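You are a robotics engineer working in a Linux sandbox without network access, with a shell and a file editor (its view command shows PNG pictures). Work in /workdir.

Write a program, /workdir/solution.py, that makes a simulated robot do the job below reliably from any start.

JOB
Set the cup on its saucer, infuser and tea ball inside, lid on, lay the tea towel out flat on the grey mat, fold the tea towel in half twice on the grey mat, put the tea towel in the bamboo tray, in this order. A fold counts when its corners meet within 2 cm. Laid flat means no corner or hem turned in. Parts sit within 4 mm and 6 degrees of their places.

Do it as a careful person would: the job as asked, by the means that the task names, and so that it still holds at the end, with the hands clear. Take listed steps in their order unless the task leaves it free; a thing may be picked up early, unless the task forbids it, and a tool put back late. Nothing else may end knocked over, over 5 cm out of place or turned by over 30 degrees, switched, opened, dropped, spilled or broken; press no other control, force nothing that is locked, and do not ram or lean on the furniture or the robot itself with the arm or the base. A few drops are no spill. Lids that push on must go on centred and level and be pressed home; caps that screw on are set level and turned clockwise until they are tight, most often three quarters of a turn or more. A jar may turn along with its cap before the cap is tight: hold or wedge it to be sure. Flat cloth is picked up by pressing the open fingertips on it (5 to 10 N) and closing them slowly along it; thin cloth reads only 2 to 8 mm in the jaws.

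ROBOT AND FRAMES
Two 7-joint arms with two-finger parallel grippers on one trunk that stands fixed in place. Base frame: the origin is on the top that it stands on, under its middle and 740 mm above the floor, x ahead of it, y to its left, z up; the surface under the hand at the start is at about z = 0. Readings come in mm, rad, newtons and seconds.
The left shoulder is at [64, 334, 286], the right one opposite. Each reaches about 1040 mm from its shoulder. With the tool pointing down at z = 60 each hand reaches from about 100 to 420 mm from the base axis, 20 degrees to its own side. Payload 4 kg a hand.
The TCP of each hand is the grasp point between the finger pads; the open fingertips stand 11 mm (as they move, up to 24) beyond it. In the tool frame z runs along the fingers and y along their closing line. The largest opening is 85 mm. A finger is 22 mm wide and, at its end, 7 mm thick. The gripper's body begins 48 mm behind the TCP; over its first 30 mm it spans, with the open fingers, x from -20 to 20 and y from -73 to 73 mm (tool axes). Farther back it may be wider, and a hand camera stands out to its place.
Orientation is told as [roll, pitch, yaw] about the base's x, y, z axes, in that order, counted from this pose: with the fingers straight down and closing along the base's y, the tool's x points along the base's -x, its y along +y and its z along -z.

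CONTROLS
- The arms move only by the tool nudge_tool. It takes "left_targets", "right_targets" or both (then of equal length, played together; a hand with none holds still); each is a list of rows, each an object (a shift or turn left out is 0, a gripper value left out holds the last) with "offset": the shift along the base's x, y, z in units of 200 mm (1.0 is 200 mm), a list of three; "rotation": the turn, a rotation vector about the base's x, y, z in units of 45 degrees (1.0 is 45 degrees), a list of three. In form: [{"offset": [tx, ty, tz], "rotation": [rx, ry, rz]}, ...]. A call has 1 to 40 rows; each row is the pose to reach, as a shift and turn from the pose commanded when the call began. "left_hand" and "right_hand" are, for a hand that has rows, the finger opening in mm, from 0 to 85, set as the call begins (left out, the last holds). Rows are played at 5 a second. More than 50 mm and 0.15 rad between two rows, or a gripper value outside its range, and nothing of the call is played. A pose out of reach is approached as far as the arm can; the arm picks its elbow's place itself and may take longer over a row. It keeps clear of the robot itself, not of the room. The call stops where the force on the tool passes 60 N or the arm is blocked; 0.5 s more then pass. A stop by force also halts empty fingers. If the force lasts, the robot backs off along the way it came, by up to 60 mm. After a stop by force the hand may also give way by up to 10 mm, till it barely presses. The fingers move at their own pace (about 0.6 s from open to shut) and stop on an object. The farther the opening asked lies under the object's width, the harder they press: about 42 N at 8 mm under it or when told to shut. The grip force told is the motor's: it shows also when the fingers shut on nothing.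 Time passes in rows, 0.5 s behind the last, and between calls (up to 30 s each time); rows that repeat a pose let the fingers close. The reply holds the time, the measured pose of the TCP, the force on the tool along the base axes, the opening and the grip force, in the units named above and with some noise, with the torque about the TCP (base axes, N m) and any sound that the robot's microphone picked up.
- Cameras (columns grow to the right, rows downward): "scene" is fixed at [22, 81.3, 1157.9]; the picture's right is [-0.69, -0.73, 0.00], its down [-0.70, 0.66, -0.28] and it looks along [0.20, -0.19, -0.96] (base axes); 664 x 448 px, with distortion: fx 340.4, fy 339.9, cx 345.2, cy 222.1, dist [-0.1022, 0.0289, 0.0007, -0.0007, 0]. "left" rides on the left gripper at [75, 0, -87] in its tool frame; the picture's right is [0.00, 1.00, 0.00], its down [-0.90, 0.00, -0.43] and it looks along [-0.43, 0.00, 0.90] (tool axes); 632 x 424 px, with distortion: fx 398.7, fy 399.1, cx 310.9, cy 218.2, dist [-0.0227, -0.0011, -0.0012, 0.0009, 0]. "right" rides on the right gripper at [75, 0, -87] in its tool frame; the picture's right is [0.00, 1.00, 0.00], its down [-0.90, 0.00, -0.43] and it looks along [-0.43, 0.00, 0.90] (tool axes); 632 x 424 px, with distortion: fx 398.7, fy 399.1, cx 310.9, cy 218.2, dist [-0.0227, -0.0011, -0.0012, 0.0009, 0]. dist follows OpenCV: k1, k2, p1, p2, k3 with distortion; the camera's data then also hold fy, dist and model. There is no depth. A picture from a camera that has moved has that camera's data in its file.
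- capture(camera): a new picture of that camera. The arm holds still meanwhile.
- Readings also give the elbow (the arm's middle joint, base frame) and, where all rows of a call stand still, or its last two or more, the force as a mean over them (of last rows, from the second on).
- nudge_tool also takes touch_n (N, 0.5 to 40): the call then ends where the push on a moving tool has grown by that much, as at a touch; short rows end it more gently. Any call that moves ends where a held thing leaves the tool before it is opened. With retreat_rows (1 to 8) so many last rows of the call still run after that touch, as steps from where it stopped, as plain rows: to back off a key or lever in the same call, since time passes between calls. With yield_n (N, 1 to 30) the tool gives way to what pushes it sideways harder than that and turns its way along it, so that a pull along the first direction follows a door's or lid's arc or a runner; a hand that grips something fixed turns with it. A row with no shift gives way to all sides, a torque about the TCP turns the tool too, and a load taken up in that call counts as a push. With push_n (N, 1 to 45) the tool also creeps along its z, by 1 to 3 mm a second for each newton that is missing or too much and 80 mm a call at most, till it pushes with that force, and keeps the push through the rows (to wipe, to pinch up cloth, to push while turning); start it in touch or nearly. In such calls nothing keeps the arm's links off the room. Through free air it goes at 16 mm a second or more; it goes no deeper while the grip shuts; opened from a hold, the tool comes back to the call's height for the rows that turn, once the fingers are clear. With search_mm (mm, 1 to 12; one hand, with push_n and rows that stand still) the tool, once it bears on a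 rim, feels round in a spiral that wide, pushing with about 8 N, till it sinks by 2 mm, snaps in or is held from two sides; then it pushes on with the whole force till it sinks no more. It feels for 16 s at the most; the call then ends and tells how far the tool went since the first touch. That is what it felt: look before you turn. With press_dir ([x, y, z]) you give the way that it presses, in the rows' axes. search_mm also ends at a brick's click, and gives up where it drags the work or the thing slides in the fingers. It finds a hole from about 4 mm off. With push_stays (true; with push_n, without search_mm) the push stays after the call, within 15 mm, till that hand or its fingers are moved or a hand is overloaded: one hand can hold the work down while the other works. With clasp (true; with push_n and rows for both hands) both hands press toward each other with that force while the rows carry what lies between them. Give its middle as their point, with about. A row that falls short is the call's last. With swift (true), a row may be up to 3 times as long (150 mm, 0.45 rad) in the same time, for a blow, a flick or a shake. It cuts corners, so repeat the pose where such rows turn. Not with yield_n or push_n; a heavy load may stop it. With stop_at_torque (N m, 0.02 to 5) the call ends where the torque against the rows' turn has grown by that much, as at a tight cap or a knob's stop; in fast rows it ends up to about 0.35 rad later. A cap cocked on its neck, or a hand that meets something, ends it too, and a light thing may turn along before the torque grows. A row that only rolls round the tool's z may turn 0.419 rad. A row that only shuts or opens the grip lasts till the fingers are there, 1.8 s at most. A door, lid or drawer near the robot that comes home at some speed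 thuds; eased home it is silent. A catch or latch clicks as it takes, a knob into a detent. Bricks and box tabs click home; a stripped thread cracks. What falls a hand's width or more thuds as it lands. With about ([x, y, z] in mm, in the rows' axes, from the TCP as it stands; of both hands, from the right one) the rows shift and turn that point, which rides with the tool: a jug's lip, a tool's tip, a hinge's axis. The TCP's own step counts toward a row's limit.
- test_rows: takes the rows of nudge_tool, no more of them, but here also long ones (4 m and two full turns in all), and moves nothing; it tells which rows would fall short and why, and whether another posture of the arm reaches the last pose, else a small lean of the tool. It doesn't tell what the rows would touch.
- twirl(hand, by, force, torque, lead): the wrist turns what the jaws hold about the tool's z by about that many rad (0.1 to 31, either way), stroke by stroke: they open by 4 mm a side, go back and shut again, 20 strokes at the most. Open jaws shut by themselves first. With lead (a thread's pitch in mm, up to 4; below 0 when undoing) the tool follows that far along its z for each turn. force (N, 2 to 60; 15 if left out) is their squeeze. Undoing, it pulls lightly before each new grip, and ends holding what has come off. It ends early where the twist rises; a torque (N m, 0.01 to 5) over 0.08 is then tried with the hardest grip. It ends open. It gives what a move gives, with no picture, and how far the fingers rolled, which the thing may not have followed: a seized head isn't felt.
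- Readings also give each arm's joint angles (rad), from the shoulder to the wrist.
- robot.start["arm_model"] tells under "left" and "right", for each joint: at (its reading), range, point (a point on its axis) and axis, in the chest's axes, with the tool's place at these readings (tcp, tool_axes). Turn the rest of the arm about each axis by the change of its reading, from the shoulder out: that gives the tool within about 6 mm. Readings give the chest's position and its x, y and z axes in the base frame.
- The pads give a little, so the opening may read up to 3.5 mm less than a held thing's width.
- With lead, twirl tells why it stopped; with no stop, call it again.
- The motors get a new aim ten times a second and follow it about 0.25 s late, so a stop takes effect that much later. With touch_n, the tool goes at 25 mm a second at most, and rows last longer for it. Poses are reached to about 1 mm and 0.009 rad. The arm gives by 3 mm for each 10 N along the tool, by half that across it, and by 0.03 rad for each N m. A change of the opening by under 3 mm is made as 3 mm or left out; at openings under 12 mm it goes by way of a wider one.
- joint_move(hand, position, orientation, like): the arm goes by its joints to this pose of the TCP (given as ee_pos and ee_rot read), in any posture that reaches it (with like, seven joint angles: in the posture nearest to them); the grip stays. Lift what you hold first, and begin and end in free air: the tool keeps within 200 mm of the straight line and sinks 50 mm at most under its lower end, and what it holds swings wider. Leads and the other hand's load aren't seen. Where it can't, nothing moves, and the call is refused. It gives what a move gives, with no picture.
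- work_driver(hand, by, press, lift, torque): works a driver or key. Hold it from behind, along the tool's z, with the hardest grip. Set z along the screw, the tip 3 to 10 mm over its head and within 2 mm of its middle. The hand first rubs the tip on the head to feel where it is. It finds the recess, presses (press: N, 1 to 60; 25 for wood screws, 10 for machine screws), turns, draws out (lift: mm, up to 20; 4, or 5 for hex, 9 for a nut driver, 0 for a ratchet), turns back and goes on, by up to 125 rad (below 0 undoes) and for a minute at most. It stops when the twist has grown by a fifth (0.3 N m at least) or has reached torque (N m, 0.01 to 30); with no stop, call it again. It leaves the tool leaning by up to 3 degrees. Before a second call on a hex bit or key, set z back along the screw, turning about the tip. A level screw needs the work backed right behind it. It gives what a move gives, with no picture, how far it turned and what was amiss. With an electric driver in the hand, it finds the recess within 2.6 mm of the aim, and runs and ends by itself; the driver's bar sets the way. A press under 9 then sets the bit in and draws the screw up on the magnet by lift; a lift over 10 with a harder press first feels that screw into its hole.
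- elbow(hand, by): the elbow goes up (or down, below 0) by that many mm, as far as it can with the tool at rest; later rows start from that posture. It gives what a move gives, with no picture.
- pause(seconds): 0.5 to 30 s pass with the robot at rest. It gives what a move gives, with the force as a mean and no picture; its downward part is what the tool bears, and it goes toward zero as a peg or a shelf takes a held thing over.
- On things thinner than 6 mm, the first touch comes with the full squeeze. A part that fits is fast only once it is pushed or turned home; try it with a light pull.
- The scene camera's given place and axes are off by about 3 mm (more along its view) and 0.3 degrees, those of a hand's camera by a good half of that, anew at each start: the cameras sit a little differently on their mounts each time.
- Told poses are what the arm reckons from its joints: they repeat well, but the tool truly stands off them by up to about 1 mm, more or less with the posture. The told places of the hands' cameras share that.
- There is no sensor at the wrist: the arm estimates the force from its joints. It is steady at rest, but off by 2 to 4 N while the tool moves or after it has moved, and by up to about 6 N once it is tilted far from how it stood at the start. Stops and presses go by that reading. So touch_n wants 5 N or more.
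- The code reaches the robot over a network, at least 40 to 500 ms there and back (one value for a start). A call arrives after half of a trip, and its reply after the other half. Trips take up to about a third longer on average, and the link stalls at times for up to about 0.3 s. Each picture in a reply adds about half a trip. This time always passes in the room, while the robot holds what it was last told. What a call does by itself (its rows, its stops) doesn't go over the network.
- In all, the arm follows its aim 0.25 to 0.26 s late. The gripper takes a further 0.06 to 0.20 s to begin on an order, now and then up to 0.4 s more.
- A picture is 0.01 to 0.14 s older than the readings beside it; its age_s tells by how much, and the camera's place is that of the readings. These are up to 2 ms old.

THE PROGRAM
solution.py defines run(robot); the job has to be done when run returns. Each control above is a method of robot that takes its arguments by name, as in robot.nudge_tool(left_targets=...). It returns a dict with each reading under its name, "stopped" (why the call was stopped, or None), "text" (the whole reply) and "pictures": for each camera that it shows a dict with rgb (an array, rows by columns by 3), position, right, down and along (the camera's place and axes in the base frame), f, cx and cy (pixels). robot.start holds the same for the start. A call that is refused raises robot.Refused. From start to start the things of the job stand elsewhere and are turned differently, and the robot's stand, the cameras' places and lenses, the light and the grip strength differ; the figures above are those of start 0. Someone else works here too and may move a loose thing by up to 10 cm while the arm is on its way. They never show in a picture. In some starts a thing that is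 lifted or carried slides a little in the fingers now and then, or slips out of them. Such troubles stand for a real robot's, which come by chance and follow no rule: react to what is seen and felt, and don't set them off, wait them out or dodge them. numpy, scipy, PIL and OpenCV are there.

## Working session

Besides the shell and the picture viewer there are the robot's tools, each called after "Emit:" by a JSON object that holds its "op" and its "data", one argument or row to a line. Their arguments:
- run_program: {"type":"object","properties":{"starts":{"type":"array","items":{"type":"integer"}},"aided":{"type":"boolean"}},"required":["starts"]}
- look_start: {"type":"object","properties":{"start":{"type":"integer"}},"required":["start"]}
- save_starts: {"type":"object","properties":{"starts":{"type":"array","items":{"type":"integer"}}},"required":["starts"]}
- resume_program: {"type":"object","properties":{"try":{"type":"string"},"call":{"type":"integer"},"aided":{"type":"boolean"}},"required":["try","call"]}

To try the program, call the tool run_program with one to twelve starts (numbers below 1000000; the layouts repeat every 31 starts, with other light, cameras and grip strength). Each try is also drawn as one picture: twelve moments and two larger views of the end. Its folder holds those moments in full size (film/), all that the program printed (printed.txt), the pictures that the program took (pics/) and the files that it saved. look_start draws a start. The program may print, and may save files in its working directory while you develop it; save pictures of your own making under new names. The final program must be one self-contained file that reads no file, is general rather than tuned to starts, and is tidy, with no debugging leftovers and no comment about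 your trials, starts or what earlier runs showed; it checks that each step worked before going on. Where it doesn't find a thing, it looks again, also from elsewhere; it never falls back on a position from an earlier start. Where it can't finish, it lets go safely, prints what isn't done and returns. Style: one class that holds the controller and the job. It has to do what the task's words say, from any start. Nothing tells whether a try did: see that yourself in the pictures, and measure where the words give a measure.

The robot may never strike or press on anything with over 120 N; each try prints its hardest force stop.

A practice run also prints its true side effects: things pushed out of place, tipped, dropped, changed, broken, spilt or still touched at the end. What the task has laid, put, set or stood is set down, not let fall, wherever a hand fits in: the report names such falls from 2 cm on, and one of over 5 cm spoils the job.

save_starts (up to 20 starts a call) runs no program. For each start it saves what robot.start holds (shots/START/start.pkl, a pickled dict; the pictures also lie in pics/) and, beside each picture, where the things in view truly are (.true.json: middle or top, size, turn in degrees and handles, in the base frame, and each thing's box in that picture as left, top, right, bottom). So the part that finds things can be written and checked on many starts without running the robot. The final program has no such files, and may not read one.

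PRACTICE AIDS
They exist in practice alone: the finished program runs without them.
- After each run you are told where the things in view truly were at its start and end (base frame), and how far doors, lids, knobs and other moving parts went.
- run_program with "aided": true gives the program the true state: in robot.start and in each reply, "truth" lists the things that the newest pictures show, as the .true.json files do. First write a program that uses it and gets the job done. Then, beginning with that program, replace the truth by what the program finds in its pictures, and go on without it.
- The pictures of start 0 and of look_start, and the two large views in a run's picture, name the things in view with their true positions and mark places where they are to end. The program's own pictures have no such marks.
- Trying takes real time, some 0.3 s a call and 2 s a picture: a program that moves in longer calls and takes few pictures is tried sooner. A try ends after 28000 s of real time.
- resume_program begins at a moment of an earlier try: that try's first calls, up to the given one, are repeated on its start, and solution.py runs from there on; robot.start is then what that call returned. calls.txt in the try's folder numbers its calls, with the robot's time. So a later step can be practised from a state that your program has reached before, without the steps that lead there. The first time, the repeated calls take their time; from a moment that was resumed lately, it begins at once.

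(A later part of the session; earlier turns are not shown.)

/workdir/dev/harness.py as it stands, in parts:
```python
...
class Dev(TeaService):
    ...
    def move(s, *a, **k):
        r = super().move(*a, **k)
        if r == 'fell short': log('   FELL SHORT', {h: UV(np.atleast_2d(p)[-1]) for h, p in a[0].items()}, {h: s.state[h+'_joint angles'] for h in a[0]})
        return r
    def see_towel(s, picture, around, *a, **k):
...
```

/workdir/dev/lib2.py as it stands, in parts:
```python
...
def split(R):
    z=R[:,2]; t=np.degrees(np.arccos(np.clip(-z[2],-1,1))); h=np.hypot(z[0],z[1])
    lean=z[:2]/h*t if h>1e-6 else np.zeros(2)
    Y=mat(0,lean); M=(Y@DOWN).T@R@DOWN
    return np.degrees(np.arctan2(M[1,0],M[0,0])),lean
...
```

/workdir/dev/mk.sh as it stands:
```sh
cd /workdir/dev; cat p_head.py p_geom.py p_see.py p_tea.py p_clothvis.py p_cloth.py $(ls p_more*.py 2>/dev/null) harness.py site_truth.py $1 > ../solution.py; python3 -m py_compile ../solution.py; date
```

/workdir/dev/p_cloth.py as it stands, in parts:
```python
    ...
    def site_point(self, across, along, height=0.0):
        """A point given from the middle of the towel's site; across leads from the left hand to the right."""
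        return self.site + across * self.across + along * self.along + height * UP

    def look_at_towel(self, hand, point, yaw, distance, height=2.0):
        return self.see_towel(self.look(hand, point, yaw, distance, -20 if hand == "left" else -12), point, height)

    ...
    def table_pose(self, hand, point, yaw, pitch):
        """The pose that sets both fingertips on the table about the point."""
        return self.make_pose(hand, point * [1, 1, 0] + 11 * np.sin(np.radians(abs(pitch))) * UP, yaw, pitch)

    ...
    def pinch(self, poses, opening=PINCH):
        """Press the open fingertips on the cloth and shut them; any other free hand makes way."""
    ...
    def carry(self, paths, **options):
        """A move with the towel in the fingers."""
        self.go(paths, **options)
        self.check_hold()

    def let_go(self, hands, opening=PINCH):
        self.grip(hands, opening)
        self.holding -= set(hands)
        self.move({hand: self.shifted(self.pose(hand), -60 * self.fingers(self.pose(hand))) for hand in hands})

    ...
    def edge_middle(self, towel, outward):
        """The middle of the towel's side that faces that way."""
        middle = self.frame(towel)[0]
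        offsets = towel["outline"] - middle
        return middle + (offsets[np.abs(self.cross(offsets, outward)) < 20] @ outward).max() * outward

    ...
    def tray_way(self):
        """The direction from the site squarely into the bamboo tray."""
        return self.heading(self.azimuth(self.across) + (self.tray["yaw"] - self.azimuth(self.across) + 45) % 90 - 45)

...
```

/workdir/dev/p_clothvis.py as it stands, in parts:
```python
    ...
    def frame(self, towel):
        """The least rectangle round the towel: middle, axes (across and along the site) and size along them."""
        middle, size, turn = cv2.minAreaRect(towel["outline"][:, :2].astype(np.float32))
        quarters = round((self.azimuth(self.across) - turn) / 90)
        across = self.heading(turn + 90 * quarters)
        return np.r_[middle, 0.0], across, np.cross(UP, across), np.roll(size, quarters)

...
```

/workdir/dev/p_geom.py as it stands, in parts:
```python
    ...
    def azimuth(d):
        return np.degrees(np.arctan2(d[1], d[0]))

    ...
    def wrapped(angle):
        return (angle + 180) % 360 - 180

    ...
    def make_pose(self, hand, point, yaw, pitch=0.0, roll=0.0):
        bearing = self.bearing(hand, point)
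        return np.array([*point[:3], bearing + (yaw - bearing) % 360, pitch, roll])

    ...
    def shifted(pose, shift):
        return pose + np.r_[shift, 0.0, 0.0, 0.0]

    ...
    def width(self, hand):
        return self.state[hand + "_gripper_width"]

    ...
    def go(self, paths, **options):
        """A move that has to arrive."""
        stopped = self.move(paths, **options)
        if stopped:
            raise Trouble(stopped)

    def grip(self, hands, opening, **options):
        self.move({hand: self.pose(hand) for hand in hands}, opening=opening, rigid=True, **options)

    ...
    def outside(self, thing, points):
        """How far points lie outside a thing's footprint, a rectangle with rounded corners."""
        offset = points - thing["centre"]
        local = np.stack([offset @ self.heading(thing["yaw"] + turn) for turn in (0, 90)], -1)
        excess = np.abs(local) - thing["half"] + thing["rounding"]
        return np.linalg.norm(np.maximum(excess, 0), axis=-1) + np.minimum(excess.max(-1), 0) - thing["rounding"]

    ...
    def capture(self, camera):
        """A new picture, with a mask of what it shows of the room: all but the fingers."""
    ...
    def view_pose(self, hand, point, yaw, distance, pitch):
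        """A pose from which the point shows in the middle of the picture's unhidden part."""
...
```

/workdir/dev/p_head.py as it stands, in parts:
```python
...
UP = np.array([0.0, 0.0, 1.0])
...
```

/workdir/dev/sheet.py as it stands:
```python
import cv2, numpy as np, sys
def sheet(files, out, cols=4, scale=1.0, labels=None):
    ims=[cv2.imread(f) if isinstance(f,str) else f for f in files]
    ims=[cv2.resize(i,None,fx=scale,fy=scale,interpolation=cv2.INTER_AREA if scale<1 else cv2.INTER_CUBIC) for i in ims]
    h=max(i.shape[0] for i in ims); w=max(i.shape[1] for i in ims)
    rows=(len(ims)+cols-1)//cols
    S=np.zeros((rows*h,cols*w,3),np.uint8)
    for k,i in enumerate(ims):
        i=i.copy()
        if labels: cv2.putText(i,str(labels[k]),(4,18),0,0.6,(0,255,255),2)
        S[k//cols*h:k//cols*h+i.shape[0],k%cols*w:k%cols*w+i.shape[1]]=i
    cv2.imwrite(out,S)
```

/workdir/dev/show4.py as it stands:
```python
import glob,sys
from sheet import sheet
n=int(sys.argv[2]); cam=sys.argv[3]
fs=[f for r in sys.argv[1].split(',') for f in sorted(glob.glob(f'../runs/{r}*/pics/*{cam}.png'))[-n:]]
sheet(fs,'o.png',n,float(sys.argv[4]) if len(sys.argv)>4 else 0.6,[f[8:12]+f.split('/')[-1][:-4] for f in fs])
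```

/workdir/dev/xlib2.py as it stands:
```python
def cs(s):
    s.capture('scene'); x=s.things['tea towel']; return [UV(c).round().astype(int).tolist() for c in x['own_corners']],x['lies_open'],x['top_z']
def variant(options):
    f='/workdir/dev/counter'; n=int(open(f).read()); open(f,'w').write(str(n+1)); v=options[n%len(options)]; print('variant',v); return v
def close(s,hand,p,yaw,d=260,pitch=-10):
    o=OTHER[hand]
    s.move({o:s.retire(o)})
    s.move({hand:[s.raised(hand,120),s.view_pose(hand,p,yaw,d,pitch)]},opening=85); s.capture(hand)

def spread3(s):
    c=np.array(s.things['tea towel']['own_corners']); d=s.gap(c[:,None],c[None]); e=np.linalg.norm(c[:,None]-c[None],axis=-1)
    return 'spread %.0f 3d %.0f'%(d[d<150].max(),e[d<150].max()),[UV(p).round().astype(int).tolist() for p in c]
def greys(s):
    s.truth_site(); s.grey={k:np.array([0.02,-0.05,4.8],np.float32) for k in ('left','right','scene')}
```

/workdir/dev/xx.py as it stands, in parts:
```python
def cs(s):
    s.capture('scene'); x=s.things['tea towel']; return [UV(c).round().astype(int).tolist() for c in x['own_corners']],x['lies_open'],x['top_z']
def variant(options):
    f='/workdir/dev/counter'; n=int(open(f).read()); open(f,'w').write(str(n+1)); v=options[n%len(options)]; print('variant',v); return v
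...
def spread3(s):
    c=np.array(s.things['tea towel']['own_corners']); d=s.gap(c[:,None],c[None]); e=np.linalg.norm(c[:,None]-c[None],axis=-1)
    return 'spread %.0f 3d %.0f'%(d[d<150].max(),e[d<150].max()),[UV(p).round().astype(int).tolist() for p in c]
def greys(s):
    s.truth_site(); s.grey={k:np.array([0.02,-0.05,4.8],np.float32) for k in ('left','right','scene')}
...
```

View /workdir/dev/o.png

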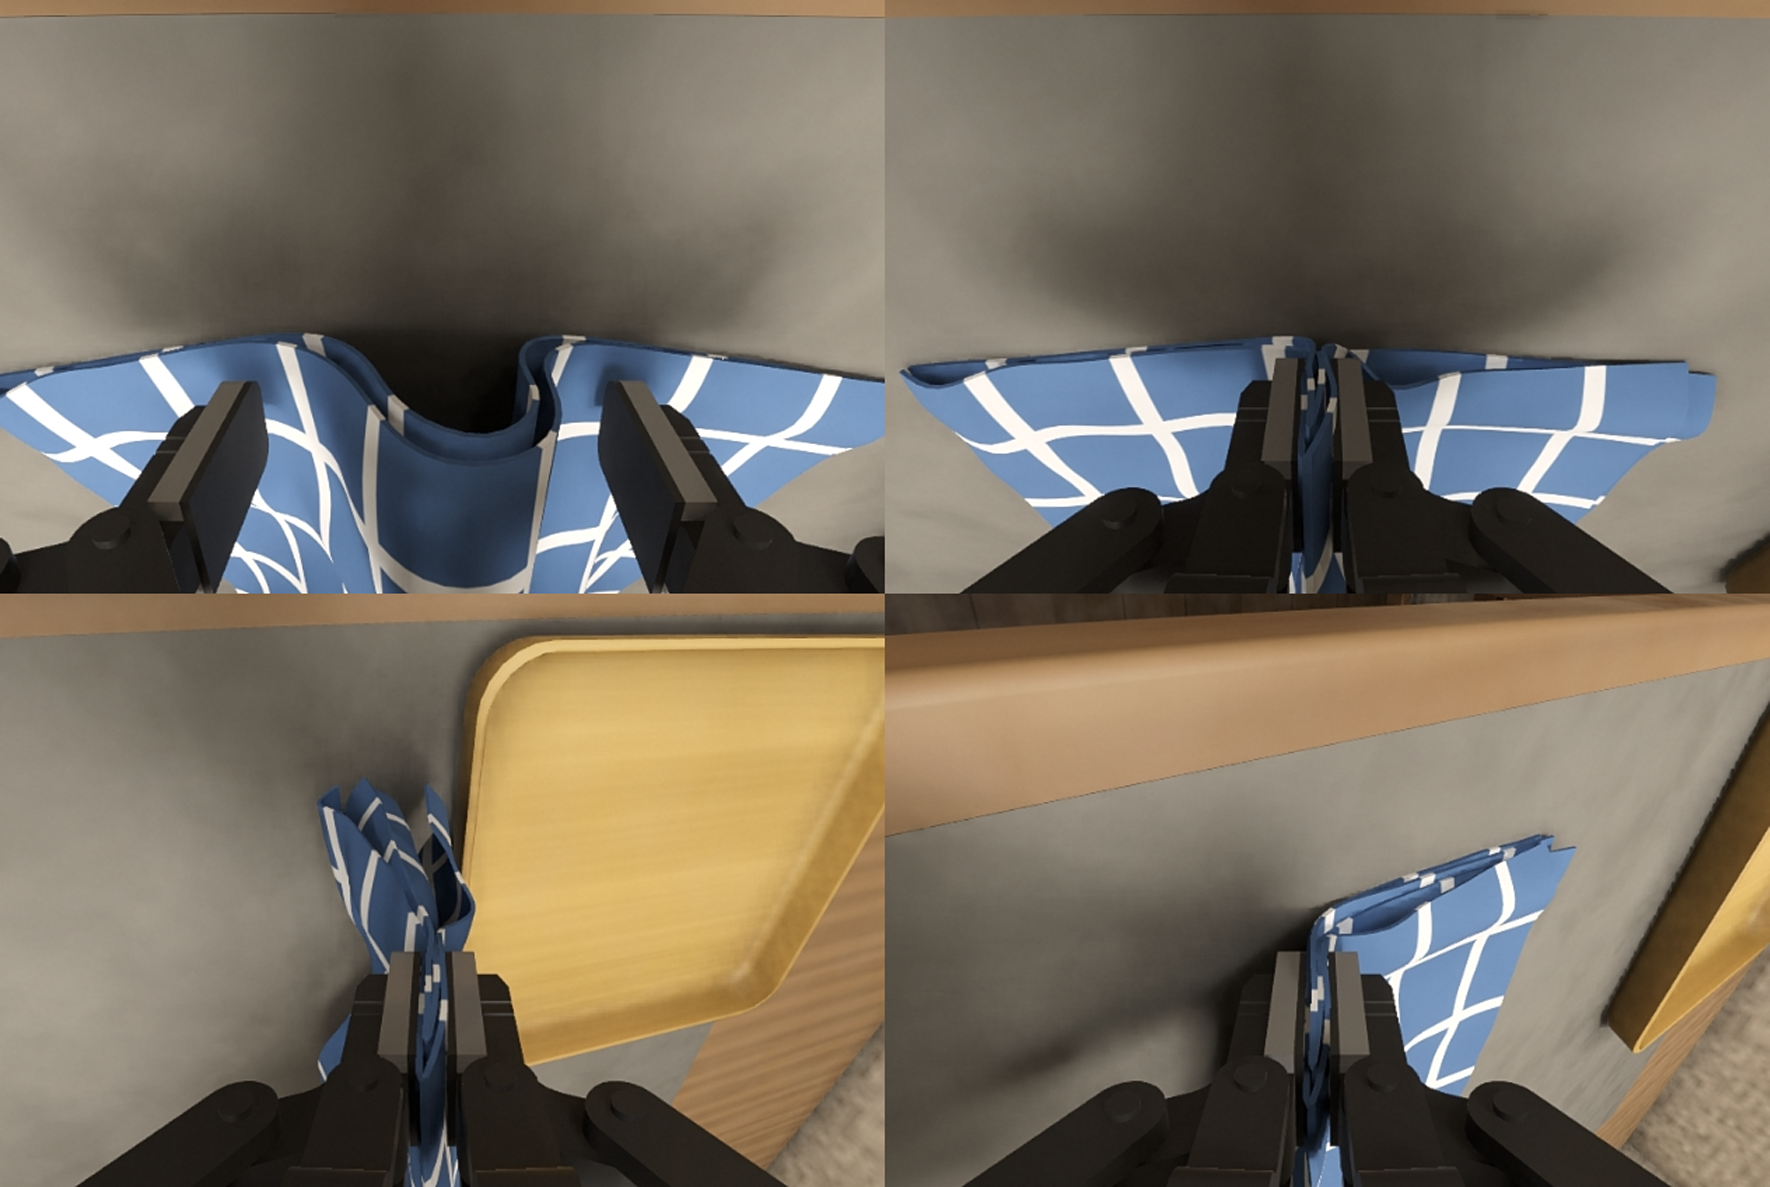

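```bash
cd /workdir/dev; cat > x9.py <<'EOF'
def tow(s, stack, inside=20, W=58, z=52, end=60, off=0, spread=False):
    middle, across, along, size = s.frame(stack); way=s.tray_way()
    pose = s.table_pose("right", s.edge_middle(stack,across) - inside*across+off*along, s.azimuth(across)-90,0)
    s.pinch({"right": pose}, W); print('w',s.width('right'),cs(s)); s.capture('right')
    def course(*places):
        return [s.make_pose("right", s.tray["centre"] + ahead * way + off*along+height * UP, s.azimuth(way)-90) for ahead, height in places]
    s.carry({"right": course((-200,15),(-150, z), (-70, z))}, step=15); print(cs(s)); s.capture('right')
    s.carry({"right": course((-10, 25), (end, 12))}, step=15); print(cs(s)); s.capture('right')
    s.let_go(["right"], 30)
    t = s.look_at_towel("right", s.tray["centre"], s.azimuth(way) - 90, 370, 14)
    print(spread3(s),s.frame(t)[3],s.things['tea towel']['top_z'],s.outside(s.tray,t['outline']).max())
def experiment(s):
    greys(s)
    t=s.see_towel(s.capture('right'),s.site_point(-40,70),10); print(cs(s))
    tow(s,t,**variant([dict(),dict(inside=14,W=46,off=15)]))
EOF
cat xlib2.py x9.py > xx.py; bash mk.sh xx.py; echo 0 > counter
```

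```text
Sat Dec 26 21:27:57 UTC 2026
```

Emit:
{"op": "resume_program", "data": {
  "try": "067_start1",
  "call": 104,
  "aided": true
}}

```text
start 1: the program ran to its end; ended at 266 s after 19 calls; force stops 0; side effects: none; picture: runs/084_start1/film.png
truly, at the start (base frame, mm): wooden saucer middle [117.0, -133.0, 8.0], turned -60.0 degrees; tall tea cup middle [160.0, 39.0, 39.0], turned 42.0 degrees; tea infuser middle [99.0, 108.0, 29.0], turned 42.0 degrees; tea ball middle [170.0, 171.0, 16.0], turned 42.0 degrees; tea cup lid middle [231.0, 103.0, 19.0], turned 42.0 degrees; tea towel middle [531.0, -667.0, 18.0], its own corners [[549.0, -780.0, 1.0], [497.0, -696.0, 3.0], [507.0, -511.0, 1.0], [498.0, -713.0, 6.0]], 20% lying open; grey mat top [300.0, -223.0, 0.0], turned 135.0 degrees; towel basket top [629.0, -344.0, 4.0], turned 134.0 degrees; bamboo tray middle [629.0, -344.0, 14.0], turned 134.0 degrees
truly, at the end (base frame, mm): wooden saucer middle [117.0, -133.0, 8.0], turned -60.0 degrees; tall tea cup middle [160.0, 39.0, 39.0], turned 42.0 degrees; tea infuser middle [99.0, 108.0, 29.0], turned 42.0 degrees; tea ball middle [170.0, 171.0, 16.0], turned 42.0 degrees; tea cup lid middle [231.0, 103.0, 19.0], turned 42.0 degrees; tea towel middle [589.0, -306.0, 12.0], its own corners [[571.0, -169.0, 1.0], [684.0, -338.0, 5.0], [673.0, -333.0, 10.0], [590.0, -197.0, 2.0]], 42% lying open; grey mat top [300.0, -223.0, 0.0], turned 135.0 degrees; towel basket top [629.0, -344.0, 4.0], turned 134.0 degrees; bamboo tray middle [629.0, -344.0, 14.0], turned 134.0 degrees; black tray middle [164.0, 103.0, 7.0], turned 132.0 degrees
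([[420, 280, 1], [419, 280, 5], [431, 276, 9], [425, 279, 3]], 0.27, 16.0)
variant {}
w 9.9 ([[438, 272, 1], [439, 265, 4], [448, 260, 4], [443, 262, 2]], 0.24, 25.0)
([[479, 283, 2], [624, 255, 12], [619, 247, 5], [488, 279, 1]], 0.36, 69.0)
([[523, 284, 1], [723, 245, 5], [711, 242, 10], [556, 278, 2]], 0.41, 34.0)
('spread 34 3d 34', [[523, 284, 1], [723, 245, 5], [711, 240, 10], [556, 278, 2]]) [256.9 187. ] 31.0 51.97430293071679
```

Emit:
{"op": "resume_program", "data": {
  "try": "067_start1",
  "call": 104,
  "aided": true
}}

```text
start 1: the program ran to its end; ended at 265 s after 19 calls; force stops 0; side effects: none; picture: runs/085_start1/film.png
truly, at the start (base frame, mm): wooden saucer middle [117.0, -133.0, 8.0], turned -60.0 degrees; tall tea cup middle [160.0, 39.0, 39.0], turned 42.0 degrees; tea infuser middle [99.0, 108.0, 29.0], turned 42.0 degrees; tea ball middle [170.0, 171.0, 16.0], turned 42.0 degrees; tea cup lid middle [231.0, 103.0, 19.0], turned 42.0 degrees; tea towel middle [531.0, -667.0, 18.0], its own corners [[549.0, -780.0, 1.0], [497.0, -696.0, 3.0], [507.0, -511.0, 1.0], [498.0, -713.0, 6.0]], 20% lying open; grey mat top [300.0, -223.0, 0.0], turned 135.0 degrees; towel basket top [629.0, -344.0, 4.0], turned 134.0 degrees; bamboo tray middle [629.0, -344.0, 14.0], turned 134.0 degrees
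truly, at the end (base frame, mm): wooden saucer middle [117.0, -133.0, 8.0], turned -60.0 degrees; tall tea cup middle [160.0, 39.0, 39.0], turned 42.0 degrees; tea infuser middle [99.0, 108.0, 29.0], turned 42.0 degrees; tea ball middle [170.0, 171.0, 16.0], turned 42.0 degrees; tea cup lid middle [231.0, 103.0, 19.0], turned 42.0 degrees; tea towel middle [594.0, -302.0, 10.0], its own corners [[562.0, -145.0, 3.0], [749.0, -347.0, 8.0], [751.0, -351.0, 5.0], [560.0, -147.0, 1.0]], 47% lying open; grey mat top [300.0, -223.0, 0.0], turned 135.0 degrees; towel basket top [629.0, -344.0, 4.0], turned 134.0 degrees; bamboo tray middle [629.0, -344.0, 14.0], turned 134.0 degrees; black tray middle [164.0, 103.0, 7.0], turned 132.0 degrees
([[420, 280, 1], [419, 280, 5], [431, 276, 9], [425, 279, 3]], 0.27, 16.0)
variant {'inside': 14, 'W': 46, 'off': 15}
w 2.9 ([[443, 277, 2], [443, 265, 7], [452, 262, 2], [448, 276, 3]], 0.25, 30.0)
([[489, 285, 1], [643, 277, 51], [651, 277, 45], [495, 284, 1]], 0.35, 73.0)
([[500, 295, 3], [776, 275, 13], [780, 276, 8], [500, 292, 1]], 0.46, 38.0)
('spread 4 3d 5', [[500, 295, 3], [775, 284, 8], [779, 283, 5], [500, 292, 1]]) [274.7 188. ] 31.0 66.24111175280669
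```

```bash
cd /workdir/dev; python3 show4.py 084,085 4 right 0.7
```

```text
(no output)
```

View /workdir/dev/o.png

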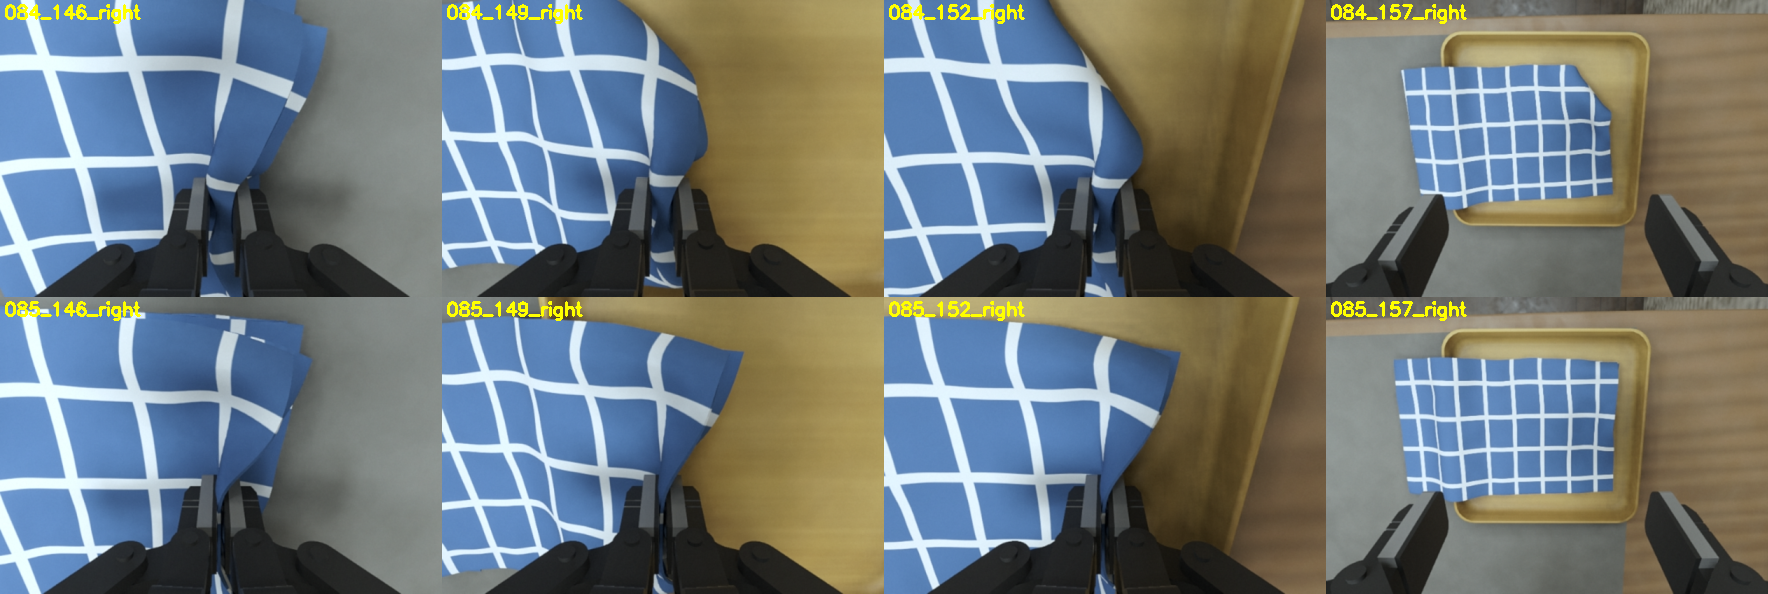

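```bash
cd /workdir/dev; cat > x8.py <<'EOF'
def tow(s, stack, inside=7, W=46, z=85, end=70, off=0, pitch=0, path=None):
    middle, across, along, size = s.frame(stack); way=s.tray_way()
    yaw=s.azimuth(across)+180
    pose = s.table_pose("right", s.edge_middle(stack,across) - inside*across+off*along, yaw,0)
    s.pinch({"right": pose}, W); print('w',s.width('right'),cs(s)); s.capture('right')
    def course(*places):
        return [s.make_pose("right", s.tray["centre"] + ahead * way + off*along+height * UP, yaw+s.wrapped(s.azimuth(way)-s.azimuth(across)),p) for ahead, height,p in places]
    s.go({'left':s.view_pose('left',s.tray['centre']-130*way+40*UP,s.azimuth(way)-75,330,45)},opening=85)
    s.carry({"right": course((-175,z*.7,pitch),(-140, z,pitch))}, step=15); print(cs(s)); s.capture('left')
    s.carry({"right": course((-60, z,pitch))}, step=15); print(cs(s)); s.capture('left')
    s.carry({"right": course((0, 40,pitch), (end-20, 14,0),(end,12,0))}, step=15); print(cs(s)); s.capture('right')
    s.move({'right':s.shifted(s.pose('right'),-15*UP)},step=4,touch_n=5,rigid=True); s.grip(['right'],W+10,hold=2,push_n=4)
    s.let_go(["right"], W+10)
    t = s.look_at_towel("right", s.tray["centre"], s.azimuth(way) - 90, 370, 14)
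    print(spread3(s),s.frame(t)[3],s.things['tea towel']['top_z'],s.outside(s.tray,t['outline']).max())
def experiment(s):
    greys(s)
    t=s.see_towel(s.capture('right'),s.site_point(40,70),10)
    tow(s,t,**variant([dict(off=-10),dict(W=38,off=-10,inside=5,z=70,pitch=20)]))
EOF
cat xlib2.py x8.py > xx.py; bash mk.sh xx.py; echo 0 > counter
```

```text
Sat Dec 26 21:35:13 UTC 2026
```

Emit:
{"op": "resume_program", "data": {
  "try": "077_start1",
  "call": 115,
  "aided": true
}}

```text
start 1: the program ran to its end; ended at 296 s after 24 calls; force stops 0; side effects: none; picture: runs/086_start1/film.png
truly, at the start (base frame, mm): wooden saucer middle [117.0, -133.0, 8.0], turned -60.0 degrees; tall tea cup middle [160.0, 39.0, 39.0], turned 42.0 degrees; tea infuser middle [99.0, 108.0, 29.0], turned 42.0 degrees; tea ball middle [170.0, 171.0, 16.0], turned 42.0 degrees; tea cup lid middle [231.0, 103.0, 19.0], turned 42.0 degrees; tea towel middle [531.0, -667.0, 18.0], its own corners [[549.0, -780.0, 1.0], [497.0, -696.0, 3.0], [507.0, -511.0, 1.0], [498.0, -713.0, 6.0]], 20% lying open; grey mat top [300.0, -223.0, 0.0], turned 135.0 degrees; towel basket top [629.0, -344.0, 4.0], turned 134.0 degrees; bamboo tray middle [629.0, -344.0, 14.0], turned 134.0 degrees
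truly, at the end (base frame, mm): wooden saucer middle [117.0, -133.0, 8.0], turned -60.0 degrees; tall tea cup middle [160.0, 39.0, 39.0], turned 42.0 degrees; tea infuser middle [99.0, 108.0, 29.0], turned 42.0 degrees; tea ball middle [170.0, 171.0, 16.0], turned 42.0 degrees; tea cup lid middle [231.0, 103.0, 19.0], turned 42.0 degrees; tea towel middle [619.0, -352.0, 13.0], its own corners [[529.0, -337.0, 5.0], [530.0, -376.0, 5.0], [516.0, -341.0, 13.0], [519.0, -339.0, 8.0]], 23% lying open; grey mat top [300.0, -223.0, 0.0], turned 135.0 degrees; towel basket top [629.0, -344.0, 4.0], turned 134.0 degrees; bamboo tray middle [629.0, -344.0, 14.0], turned 134.0 degrees; black tray middle [164.0, 103.0, 7.0], turned 132.0 degrees
variant {'off': -10}
w 6.1 ([[373, 117, 2], [385, 115, 4], [366, 119, 9], [368, 117, 3]], 0.24, 27.0)
([[443, 132, 1], [461, 136, 5], [435, 131, 5], [438, 131, 2]], 0.16, 99.0)
([[510, 141, 1], [542, 136, 10], [501, 138, 3], [503, 140, 2]], 0.16, 104.0)
([[613, 135, 5], [648, 112, 5], [607, 122, 12], [608, 126, 8]], 0.22, 46.0)
('spread 39 3d 39', [[612, 136, 5], [641, 109, 5], [606, 124, 13], [607, 127, 8]]) [156.2 166.3] 39.0 -27.642627409351547
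```

Emit:
{"op": "resume_program", "data": {
  "try": "077_start1",
  "call": 115,
  "aided": true
}}

```text
start 1: the program ran to its end; ended at 300 s after 24 calls; force stops 0; side effects: none; picture: runs/087_start1/film.png
truly, at the start (base frame, mm): wooden saucer middle [117.0, -133.0, 8.0], turned -60.0 degrees; tall tea cup middle [160.0, 39.0, 39.0], turned 42.0 degrees; tea infuser middle [99.0, 108.0, 29.0], turned 42.0 degrees; tea ball middle [170.0, 171.0, 16.0], turned 42.0 degrees; tea cup lid middle [231.0, 103.0, 19.0], turned 42.0 degrees; tea towel middle [531.0, -667.0, 18.0], its own corners [[549.0, -780.0, 1.0], [497.0, -696.0, 3.0], [507.0, -511.0, 1.0], [498.0, -713.0, 6.0]], 20% lying open; grey mat top [300.0, -223.0, 0.0], turned 135.0 degrees; towel basket top [629.0, -344.0, 4.0], turned 134.0 degrees; bamboo tray middle [629.0, -344.0, 14.0], turned 134.0 degrees
truly, at the end (base frame, mm): wooden saucer middle [117.0, -133.0, 8.0], turned -60.0 degrees; tall tea cup middle [160.0, 39.0, 39.0], turned 42.0 degrees; tea infuser middle [99.0, 108.0, 29.0], turned 42.0 degrees; tea ball middle [170.0, 171.0, 16.0], turned 42.0 degrees; tea cup lid middle [231.0, 103.0, 19.0], turned 42.0 degrees; tea towel middle [614.0, -342.0, 13.0], its own corners [[539.0, -326.0, 5.0], [544.0, -382.0, 5.0], [504.0, -358.0, 10.0], [519.0, -343.0, 5.0]], 24% lying open; grey mat top [300.0, -223.0, 0.0], turned 135.0 degrees; towel basket top [629.0, -344.0, 4.0], turned 134.0 degrees; bamboo tray middle [629.0, -344.0, 14.0], turned 134.0 degrees; black tray middle [164.0, 103.0, 7.0], turned 132.0 degrees
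variant {'W': 38, 'off': -10, 'inside': 5, 'z': 70, 'pitch': 20}
w 2.9 ([[373, 117, 1], [385, 117, 5], [364, 118, 8], [368, 117, 3]], 0.25, 31.0)
([[439, 108, 1], [470, 112, 5], [426, 108, 2], [431, 108, 1]], 0.22, 85.0)
([[534, 117, 1], [544, 124, 15], [503, 105, 2], [515, 110, 1]], 0.2, 89.0)
([[610, 152, 5], [656, 119, 5], [609, 104, 10], [609, 125, 6]], 0.22, 47.0)
('spread 56 3d 56', [[612, 151, 5], [655, 115, 5], [610, 103, 10], [610, 124, 5]]) [156.3 167.9] 45.0 -21.14227416800513
```

```bash
cd /workdir/dev; cat > show7.py <<'EOF'
import glob,sys
from sheet import sheet
n=int(sys.argv[2])
fs=[f for r in sys.argv[1].split(',') for f in [f for f in sorted(glob.glob(f'../runs/{r}*/pics/*.png'),key=lambda f:int(f.split('/')[-1].split('_')[0])) if 'scene' not in f][-n:]]
sheet(fs,'o.png',int(sys.argv[4]) if len(sys.argv)>4 else n,float(sys.argv[3]),[f[8:12]+f.split('/')[-1][:-4] for f in fs])
EOF
python3 show7.py 086,087 5 0.58
```

```text
(no output)
```

View /workdir/dev/o.png

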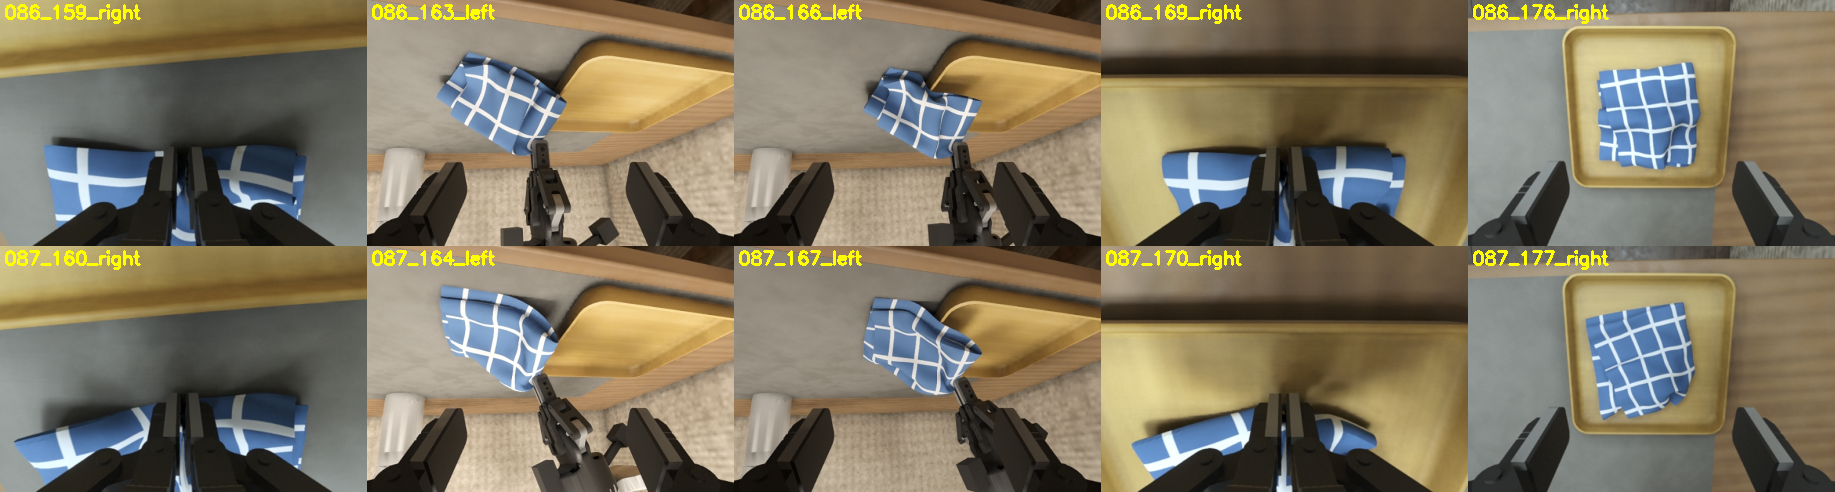

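```bash
cd /workdir/dev; for r in 084 085 081 086; do grep -E "^#(3|4|5|6|7) t" ../runs/${r}_*/log.txt | cut -c1-110; done; grep -A8 ">> fold_once" ../runs/083_start33/log.txt | cut -c1-170;  grep -A8 ">> fold_again" ../runs/083_start33/log.txt | cut -c1-170; grep -A8 ">> turn_to" ../runs/083_start33/log.txt | cut -c1-170; grep -A8 ">> draw_into" ../runs/083_start33/log.txt | cut -c1-170
```

```text
#3 t=242.4  R[404.4 192.8 150. ] tw193 [-0.  0.] w58.4 F[0 0 1] E[347. -51. 676.]
#4 t=243.9  R[404.6 191.6  12.8] tw193 [ 0. -0.] w58.4 F[1 0 0] E[377.  42. 621.]
#5 t=245.9  R[405.1 191.5  -1.5] tw193 [-0. -0.] w58.4 F[-1 -1  3] E[382.  52. 613.] stopped in row 5 (right h
#6 t=248.3  R[404.4 193.4   3.3] tw193 [-0. -0.] w9.9 F[-2  2 10] E[380.  49. 616.]
#3 t=242.5  R[411.8 206.8 150.7] tw193 [-0.  0.] w46.4 F[0 0 0] E[352. -41. 672.]
#4 t=243.9  R[411.7 206.1  11.4] tw193 [0. 0.] w46.4 F[1 0 0] E[380.  50. 615.]
#5 t=245.7  R[412.5 206.3   1.3] tw194 [-0.  0.] w46.4 F[-1  0  2] E[384.  56. 609.] stopped in row 5 (right h
#6 t=247.3  R[412.2 207.3   4.3] tw194 [-0. -0.] w2.9 F[0 0 8] E[384.  53. 611.]
#3 t=263.5  R[499.1 196.8  12.5] tw204 [-0. -0.] w52.5 F[ 0  1 -1] E[495.  -1. 591.]
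#4 t=265.4  R[499.6 197.9  -0.4] tw204 [-0. -0.] w52.5 F[0 0 2] E[501.   5. 582.] stopped in row 5 (right hand
#5 t=267.0  R[501.6 198.8   3.4] tw204 [-1.  0.] w3.5 F[ 0 -1  8] E[499.   3. 585.]
#3 t=265.4  R[508.2 186.1  12.6] tw116 [0. 0.] w46.4 F[0 0 0] E[459.  15. 604.]
#4 t=267.1  R[508.5 187.2   1.5] tw115 [0. 0.] w46.4 F[-2 -1  3] E[461.  21. 598.] stopped in row 5 (right han
#5 t=269.6  R[508.8 188.7   3.7] tw115 [-0. -1.] w6.1 F[ 0 -1  7] E[460.  20. 600.]
>> fold_once
>> pinch
#119 t=223.4  L[239.3 134.2 149.8] tw201 [-0. -0.] w37.6 F[0 0 0] R[510.2 138.5 149.9] tw128 [-0.  0.] w37.2 F[ 0 -1 -1] E[423. -99. 669.]
#120 t=224.6  L[237.3 135.1  11.1] tw201 [0. 0.] w37.6 F[-1  0  0] R[509.9 139.5  12.5] tw128 [0. 0.] w37.2 F[ 0  1 -2] E[479. -23. 613.]
#121 t=226.1  L[238.  134.2   0.7] tw201 [0. 0.] w37.6 F[ 0 -1  1] stopped in row 5 (left hand): the force on the tool changed by as much as was asked; the c
#122 t=231.9  L[240.  131.9   1.8] tw201 [-0.  0.] w2.7 F[ 0 -1  9]
#123 t=233.5  R[510.1 139.2   0.1] tw128 [ 0. -0.] w37.2 F[ 2 -1  0] E[483. -15. 607.] stopped in row 5 (right hand): the force on the tool changed by as much as was aske
#124 t=239.3  R[510.7 139.4   1.4] tw128 [-0.  0.] w2.7 F[ 1 -2  8] E[481. -14. 608.]
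#125 t=244.3  L[253.1 398.2 164. ] tw165 [-0. -0.] w2.7 F[-1 -1  0] R[522.6 395.6 160. ] tw114 [0. 0.] w2.3 F[-1  1  0] E[452.  94. 541.]
>> fold_again
>> pinch
#132 t=256.4  L[144.  462.1 239.3] tw180 [-0.  0.] w85.1 F[-1  0  0]
#133 t=259.8  R[381.5 126.7 151.3] tw198 [-10.  -0.] w37.6 F[-1  0  2] E[ 374. -161.  694.]
#134 t=262.5 joint_move R[381.4 127.2 151.6] tw197 [-10.  -0.] w37.6 F[ 0 -2  1] E[ 333. -149.  701.] [-0.07, 0.178, -0.531, 2.201, 0.059, 0.627, 0.279]
#135 t=263.7  R[380.4 125.7  13.2] tw198 [-10.  -0.] w37.6 F[1 0 0] E[387.  -7. 647.]
#136 t=265.2  R[379.9 126.9   1.7] tw197 [-10.  -0.] w37.6 F[-2  0  3] E[384.  11. 639.] stopped in row 5 (right hand): the force on the tool changed by as much as was as
#137 t=266.9  R[380.5 127.5   3.1] tw197 [-10.  -0.] w3.0 F[-2 -2  5] E[385.   8. 640.]
#138 t=268.5  R[380.  126.5  89. ] tw197 [-10.  -0.] w3.0 F[ 2 -2  0] E[371. -98. 685.]
>> turn_to_tray
#148 t=293.1  L[146.1 461.8 240.9] tw180 [-0.  0.] w85.1 F[1 2 0] R[694.1 219.4 349.2] tw171 [-12.  -0.] w85.1 F[-1  1  1] E[406. -32. 653.]
#149 cap right [[402, 261, 6], [421, 279, 4], [436, 274, 7], [420, 281, 1]] 0.27 20.0
#150 t=297.9  R[342.4 208.7   4.8] tw90 [-0.  0.] w85.1 F[0 0 1] E[293.  71. 615.]
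#151 t=299.6  R[343.4 207.7  -9.7] tw90 [-0. -0.] w85.1 F[ 1 -1  2] E[296.  81. 607.] stopped in row 5 (right hand): the force on the tool changed by as much as was asked
#152 t=306.0  R[416.3 201.  -10.4] tw291 [-0.  0.] w85.5 F[-2  2  7] E[503.  23. 568.]
#153 t=308.2  L[145.1 462.4 240.7] tw180 [-0.  0.] w85.1 F[1 1 0] R[417.8 200.8 158.7] tw291 [-0.  0.] w85.1 F[2 0 0] E[467. -72. 642.]
#154 t=311.2  L[145.2 463.4 240.2] tw180 [-0.  0.] w85.1 F[2 0 1] R[418.2 213.6 249.9] tw200 [-12.   0.] w85.1 F[1 1 0] E[ 357. -141.  696.]
#155 cap right [[366, 139, 4], [351, 119, 4], [337, 119, 8], [353, 114, 1]] 0.27 20.0
>> draw_into_tray
>> pinch 52
#156 t=312.7  R[478.3 205.2 149.9] tw206 [ 0. -0.] w52.1 F[ 1 -1  1] E[437. -56. 650.]
#157 t=314.1  R[478.1 203.9  12.4] tw206 [0. 0.] w52.1 F[-1  0  1] E[473.  13. 596.]
#158 t=315.8  R[479.2 204.6  -0.6] tw207 [ 0. -0.] w52.4 F[-1 -1  4] E[477.  21. 589.] stopped in row 5 (right hand): the force on the tool changed by as much as was aske
#159 t=317.2  R[480.2 206.1   3.1] tw206 [-0.  1.] w3.0 F[ 1 -1  8] E[473.  20. 592.]
#160 t=322.2  R[731.2 204.3   8.4] tw230 [ 0. -0.] w3.0 F[ 0 -1  2] E[593. -23. 506.]
#161 t=323.2  R[731.1 204.5   8.9] tw230 [ 0. -0.] w25.8 F[1 0 2] E[592. -23. 507.]
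#162 t=324.4  R[731.3 205.4  68.7] tw230 [ 0. -0.] w25.8 F[2 1 3] E[576. -33. 534.]
```

```bash
cd /workdir/dev; ls; wc -l p_*.py harness.py; cat mk.sh
```

```text
brief.py
brief.sh
cam.py
counter
e1.py
e2.py
e3.py
e4.py
e5.py
e6.py
e7.py
ed.py
fake.py
fk.py
flat.py
flatrows.pkl
harness.py
last.sh
lib0.py
lib1.py
lib2.py
mk.sh
o.png
old
p_cloth.py
p_clothvis.py
p_geom.py
p_head.py
p_see.py
p_tea.py
pics.py
s0.png
s12.png
s24.png
sheet.py
show4.py
show6.py
show7.py
site_truth.py
t_bias.py
t_bias2.py
t_corner.py
t_cov.py
t_flat.py
t_hems.py
t_near.py
t_near2.py
t_off.py
t_off2.py
t_prof.py
t_px.py
t_ring.py
t_sign.py
t_tips.py
tips.npy
truths.pkl
vis.py
vs.py
vs2.py
x1.py
x2.py
x3.py
x4.py
x5.py
x6.py
x7.py
x8.py
x9.py
xlib.py
xlib2.py
xx.py
y1.py
y2.py
y3.py
z1.py
  421 p_cloth.py
   89 p_clothvis.py
  323 p_geom.py
   84 p_head.py
  140 p_see.py
  157 p_tea.py
  100 harness.py
 1314 total
cd /workdir/dev; cat p_head.py p_geom.py p_see.py p_tea.py p_clothvis.py p_cloth.py $(ls p_more*.py 2>/dev/null) harness.py site_truth.py $1 > ../solution.py; python3 -m py_compile ../solution.py; date
```

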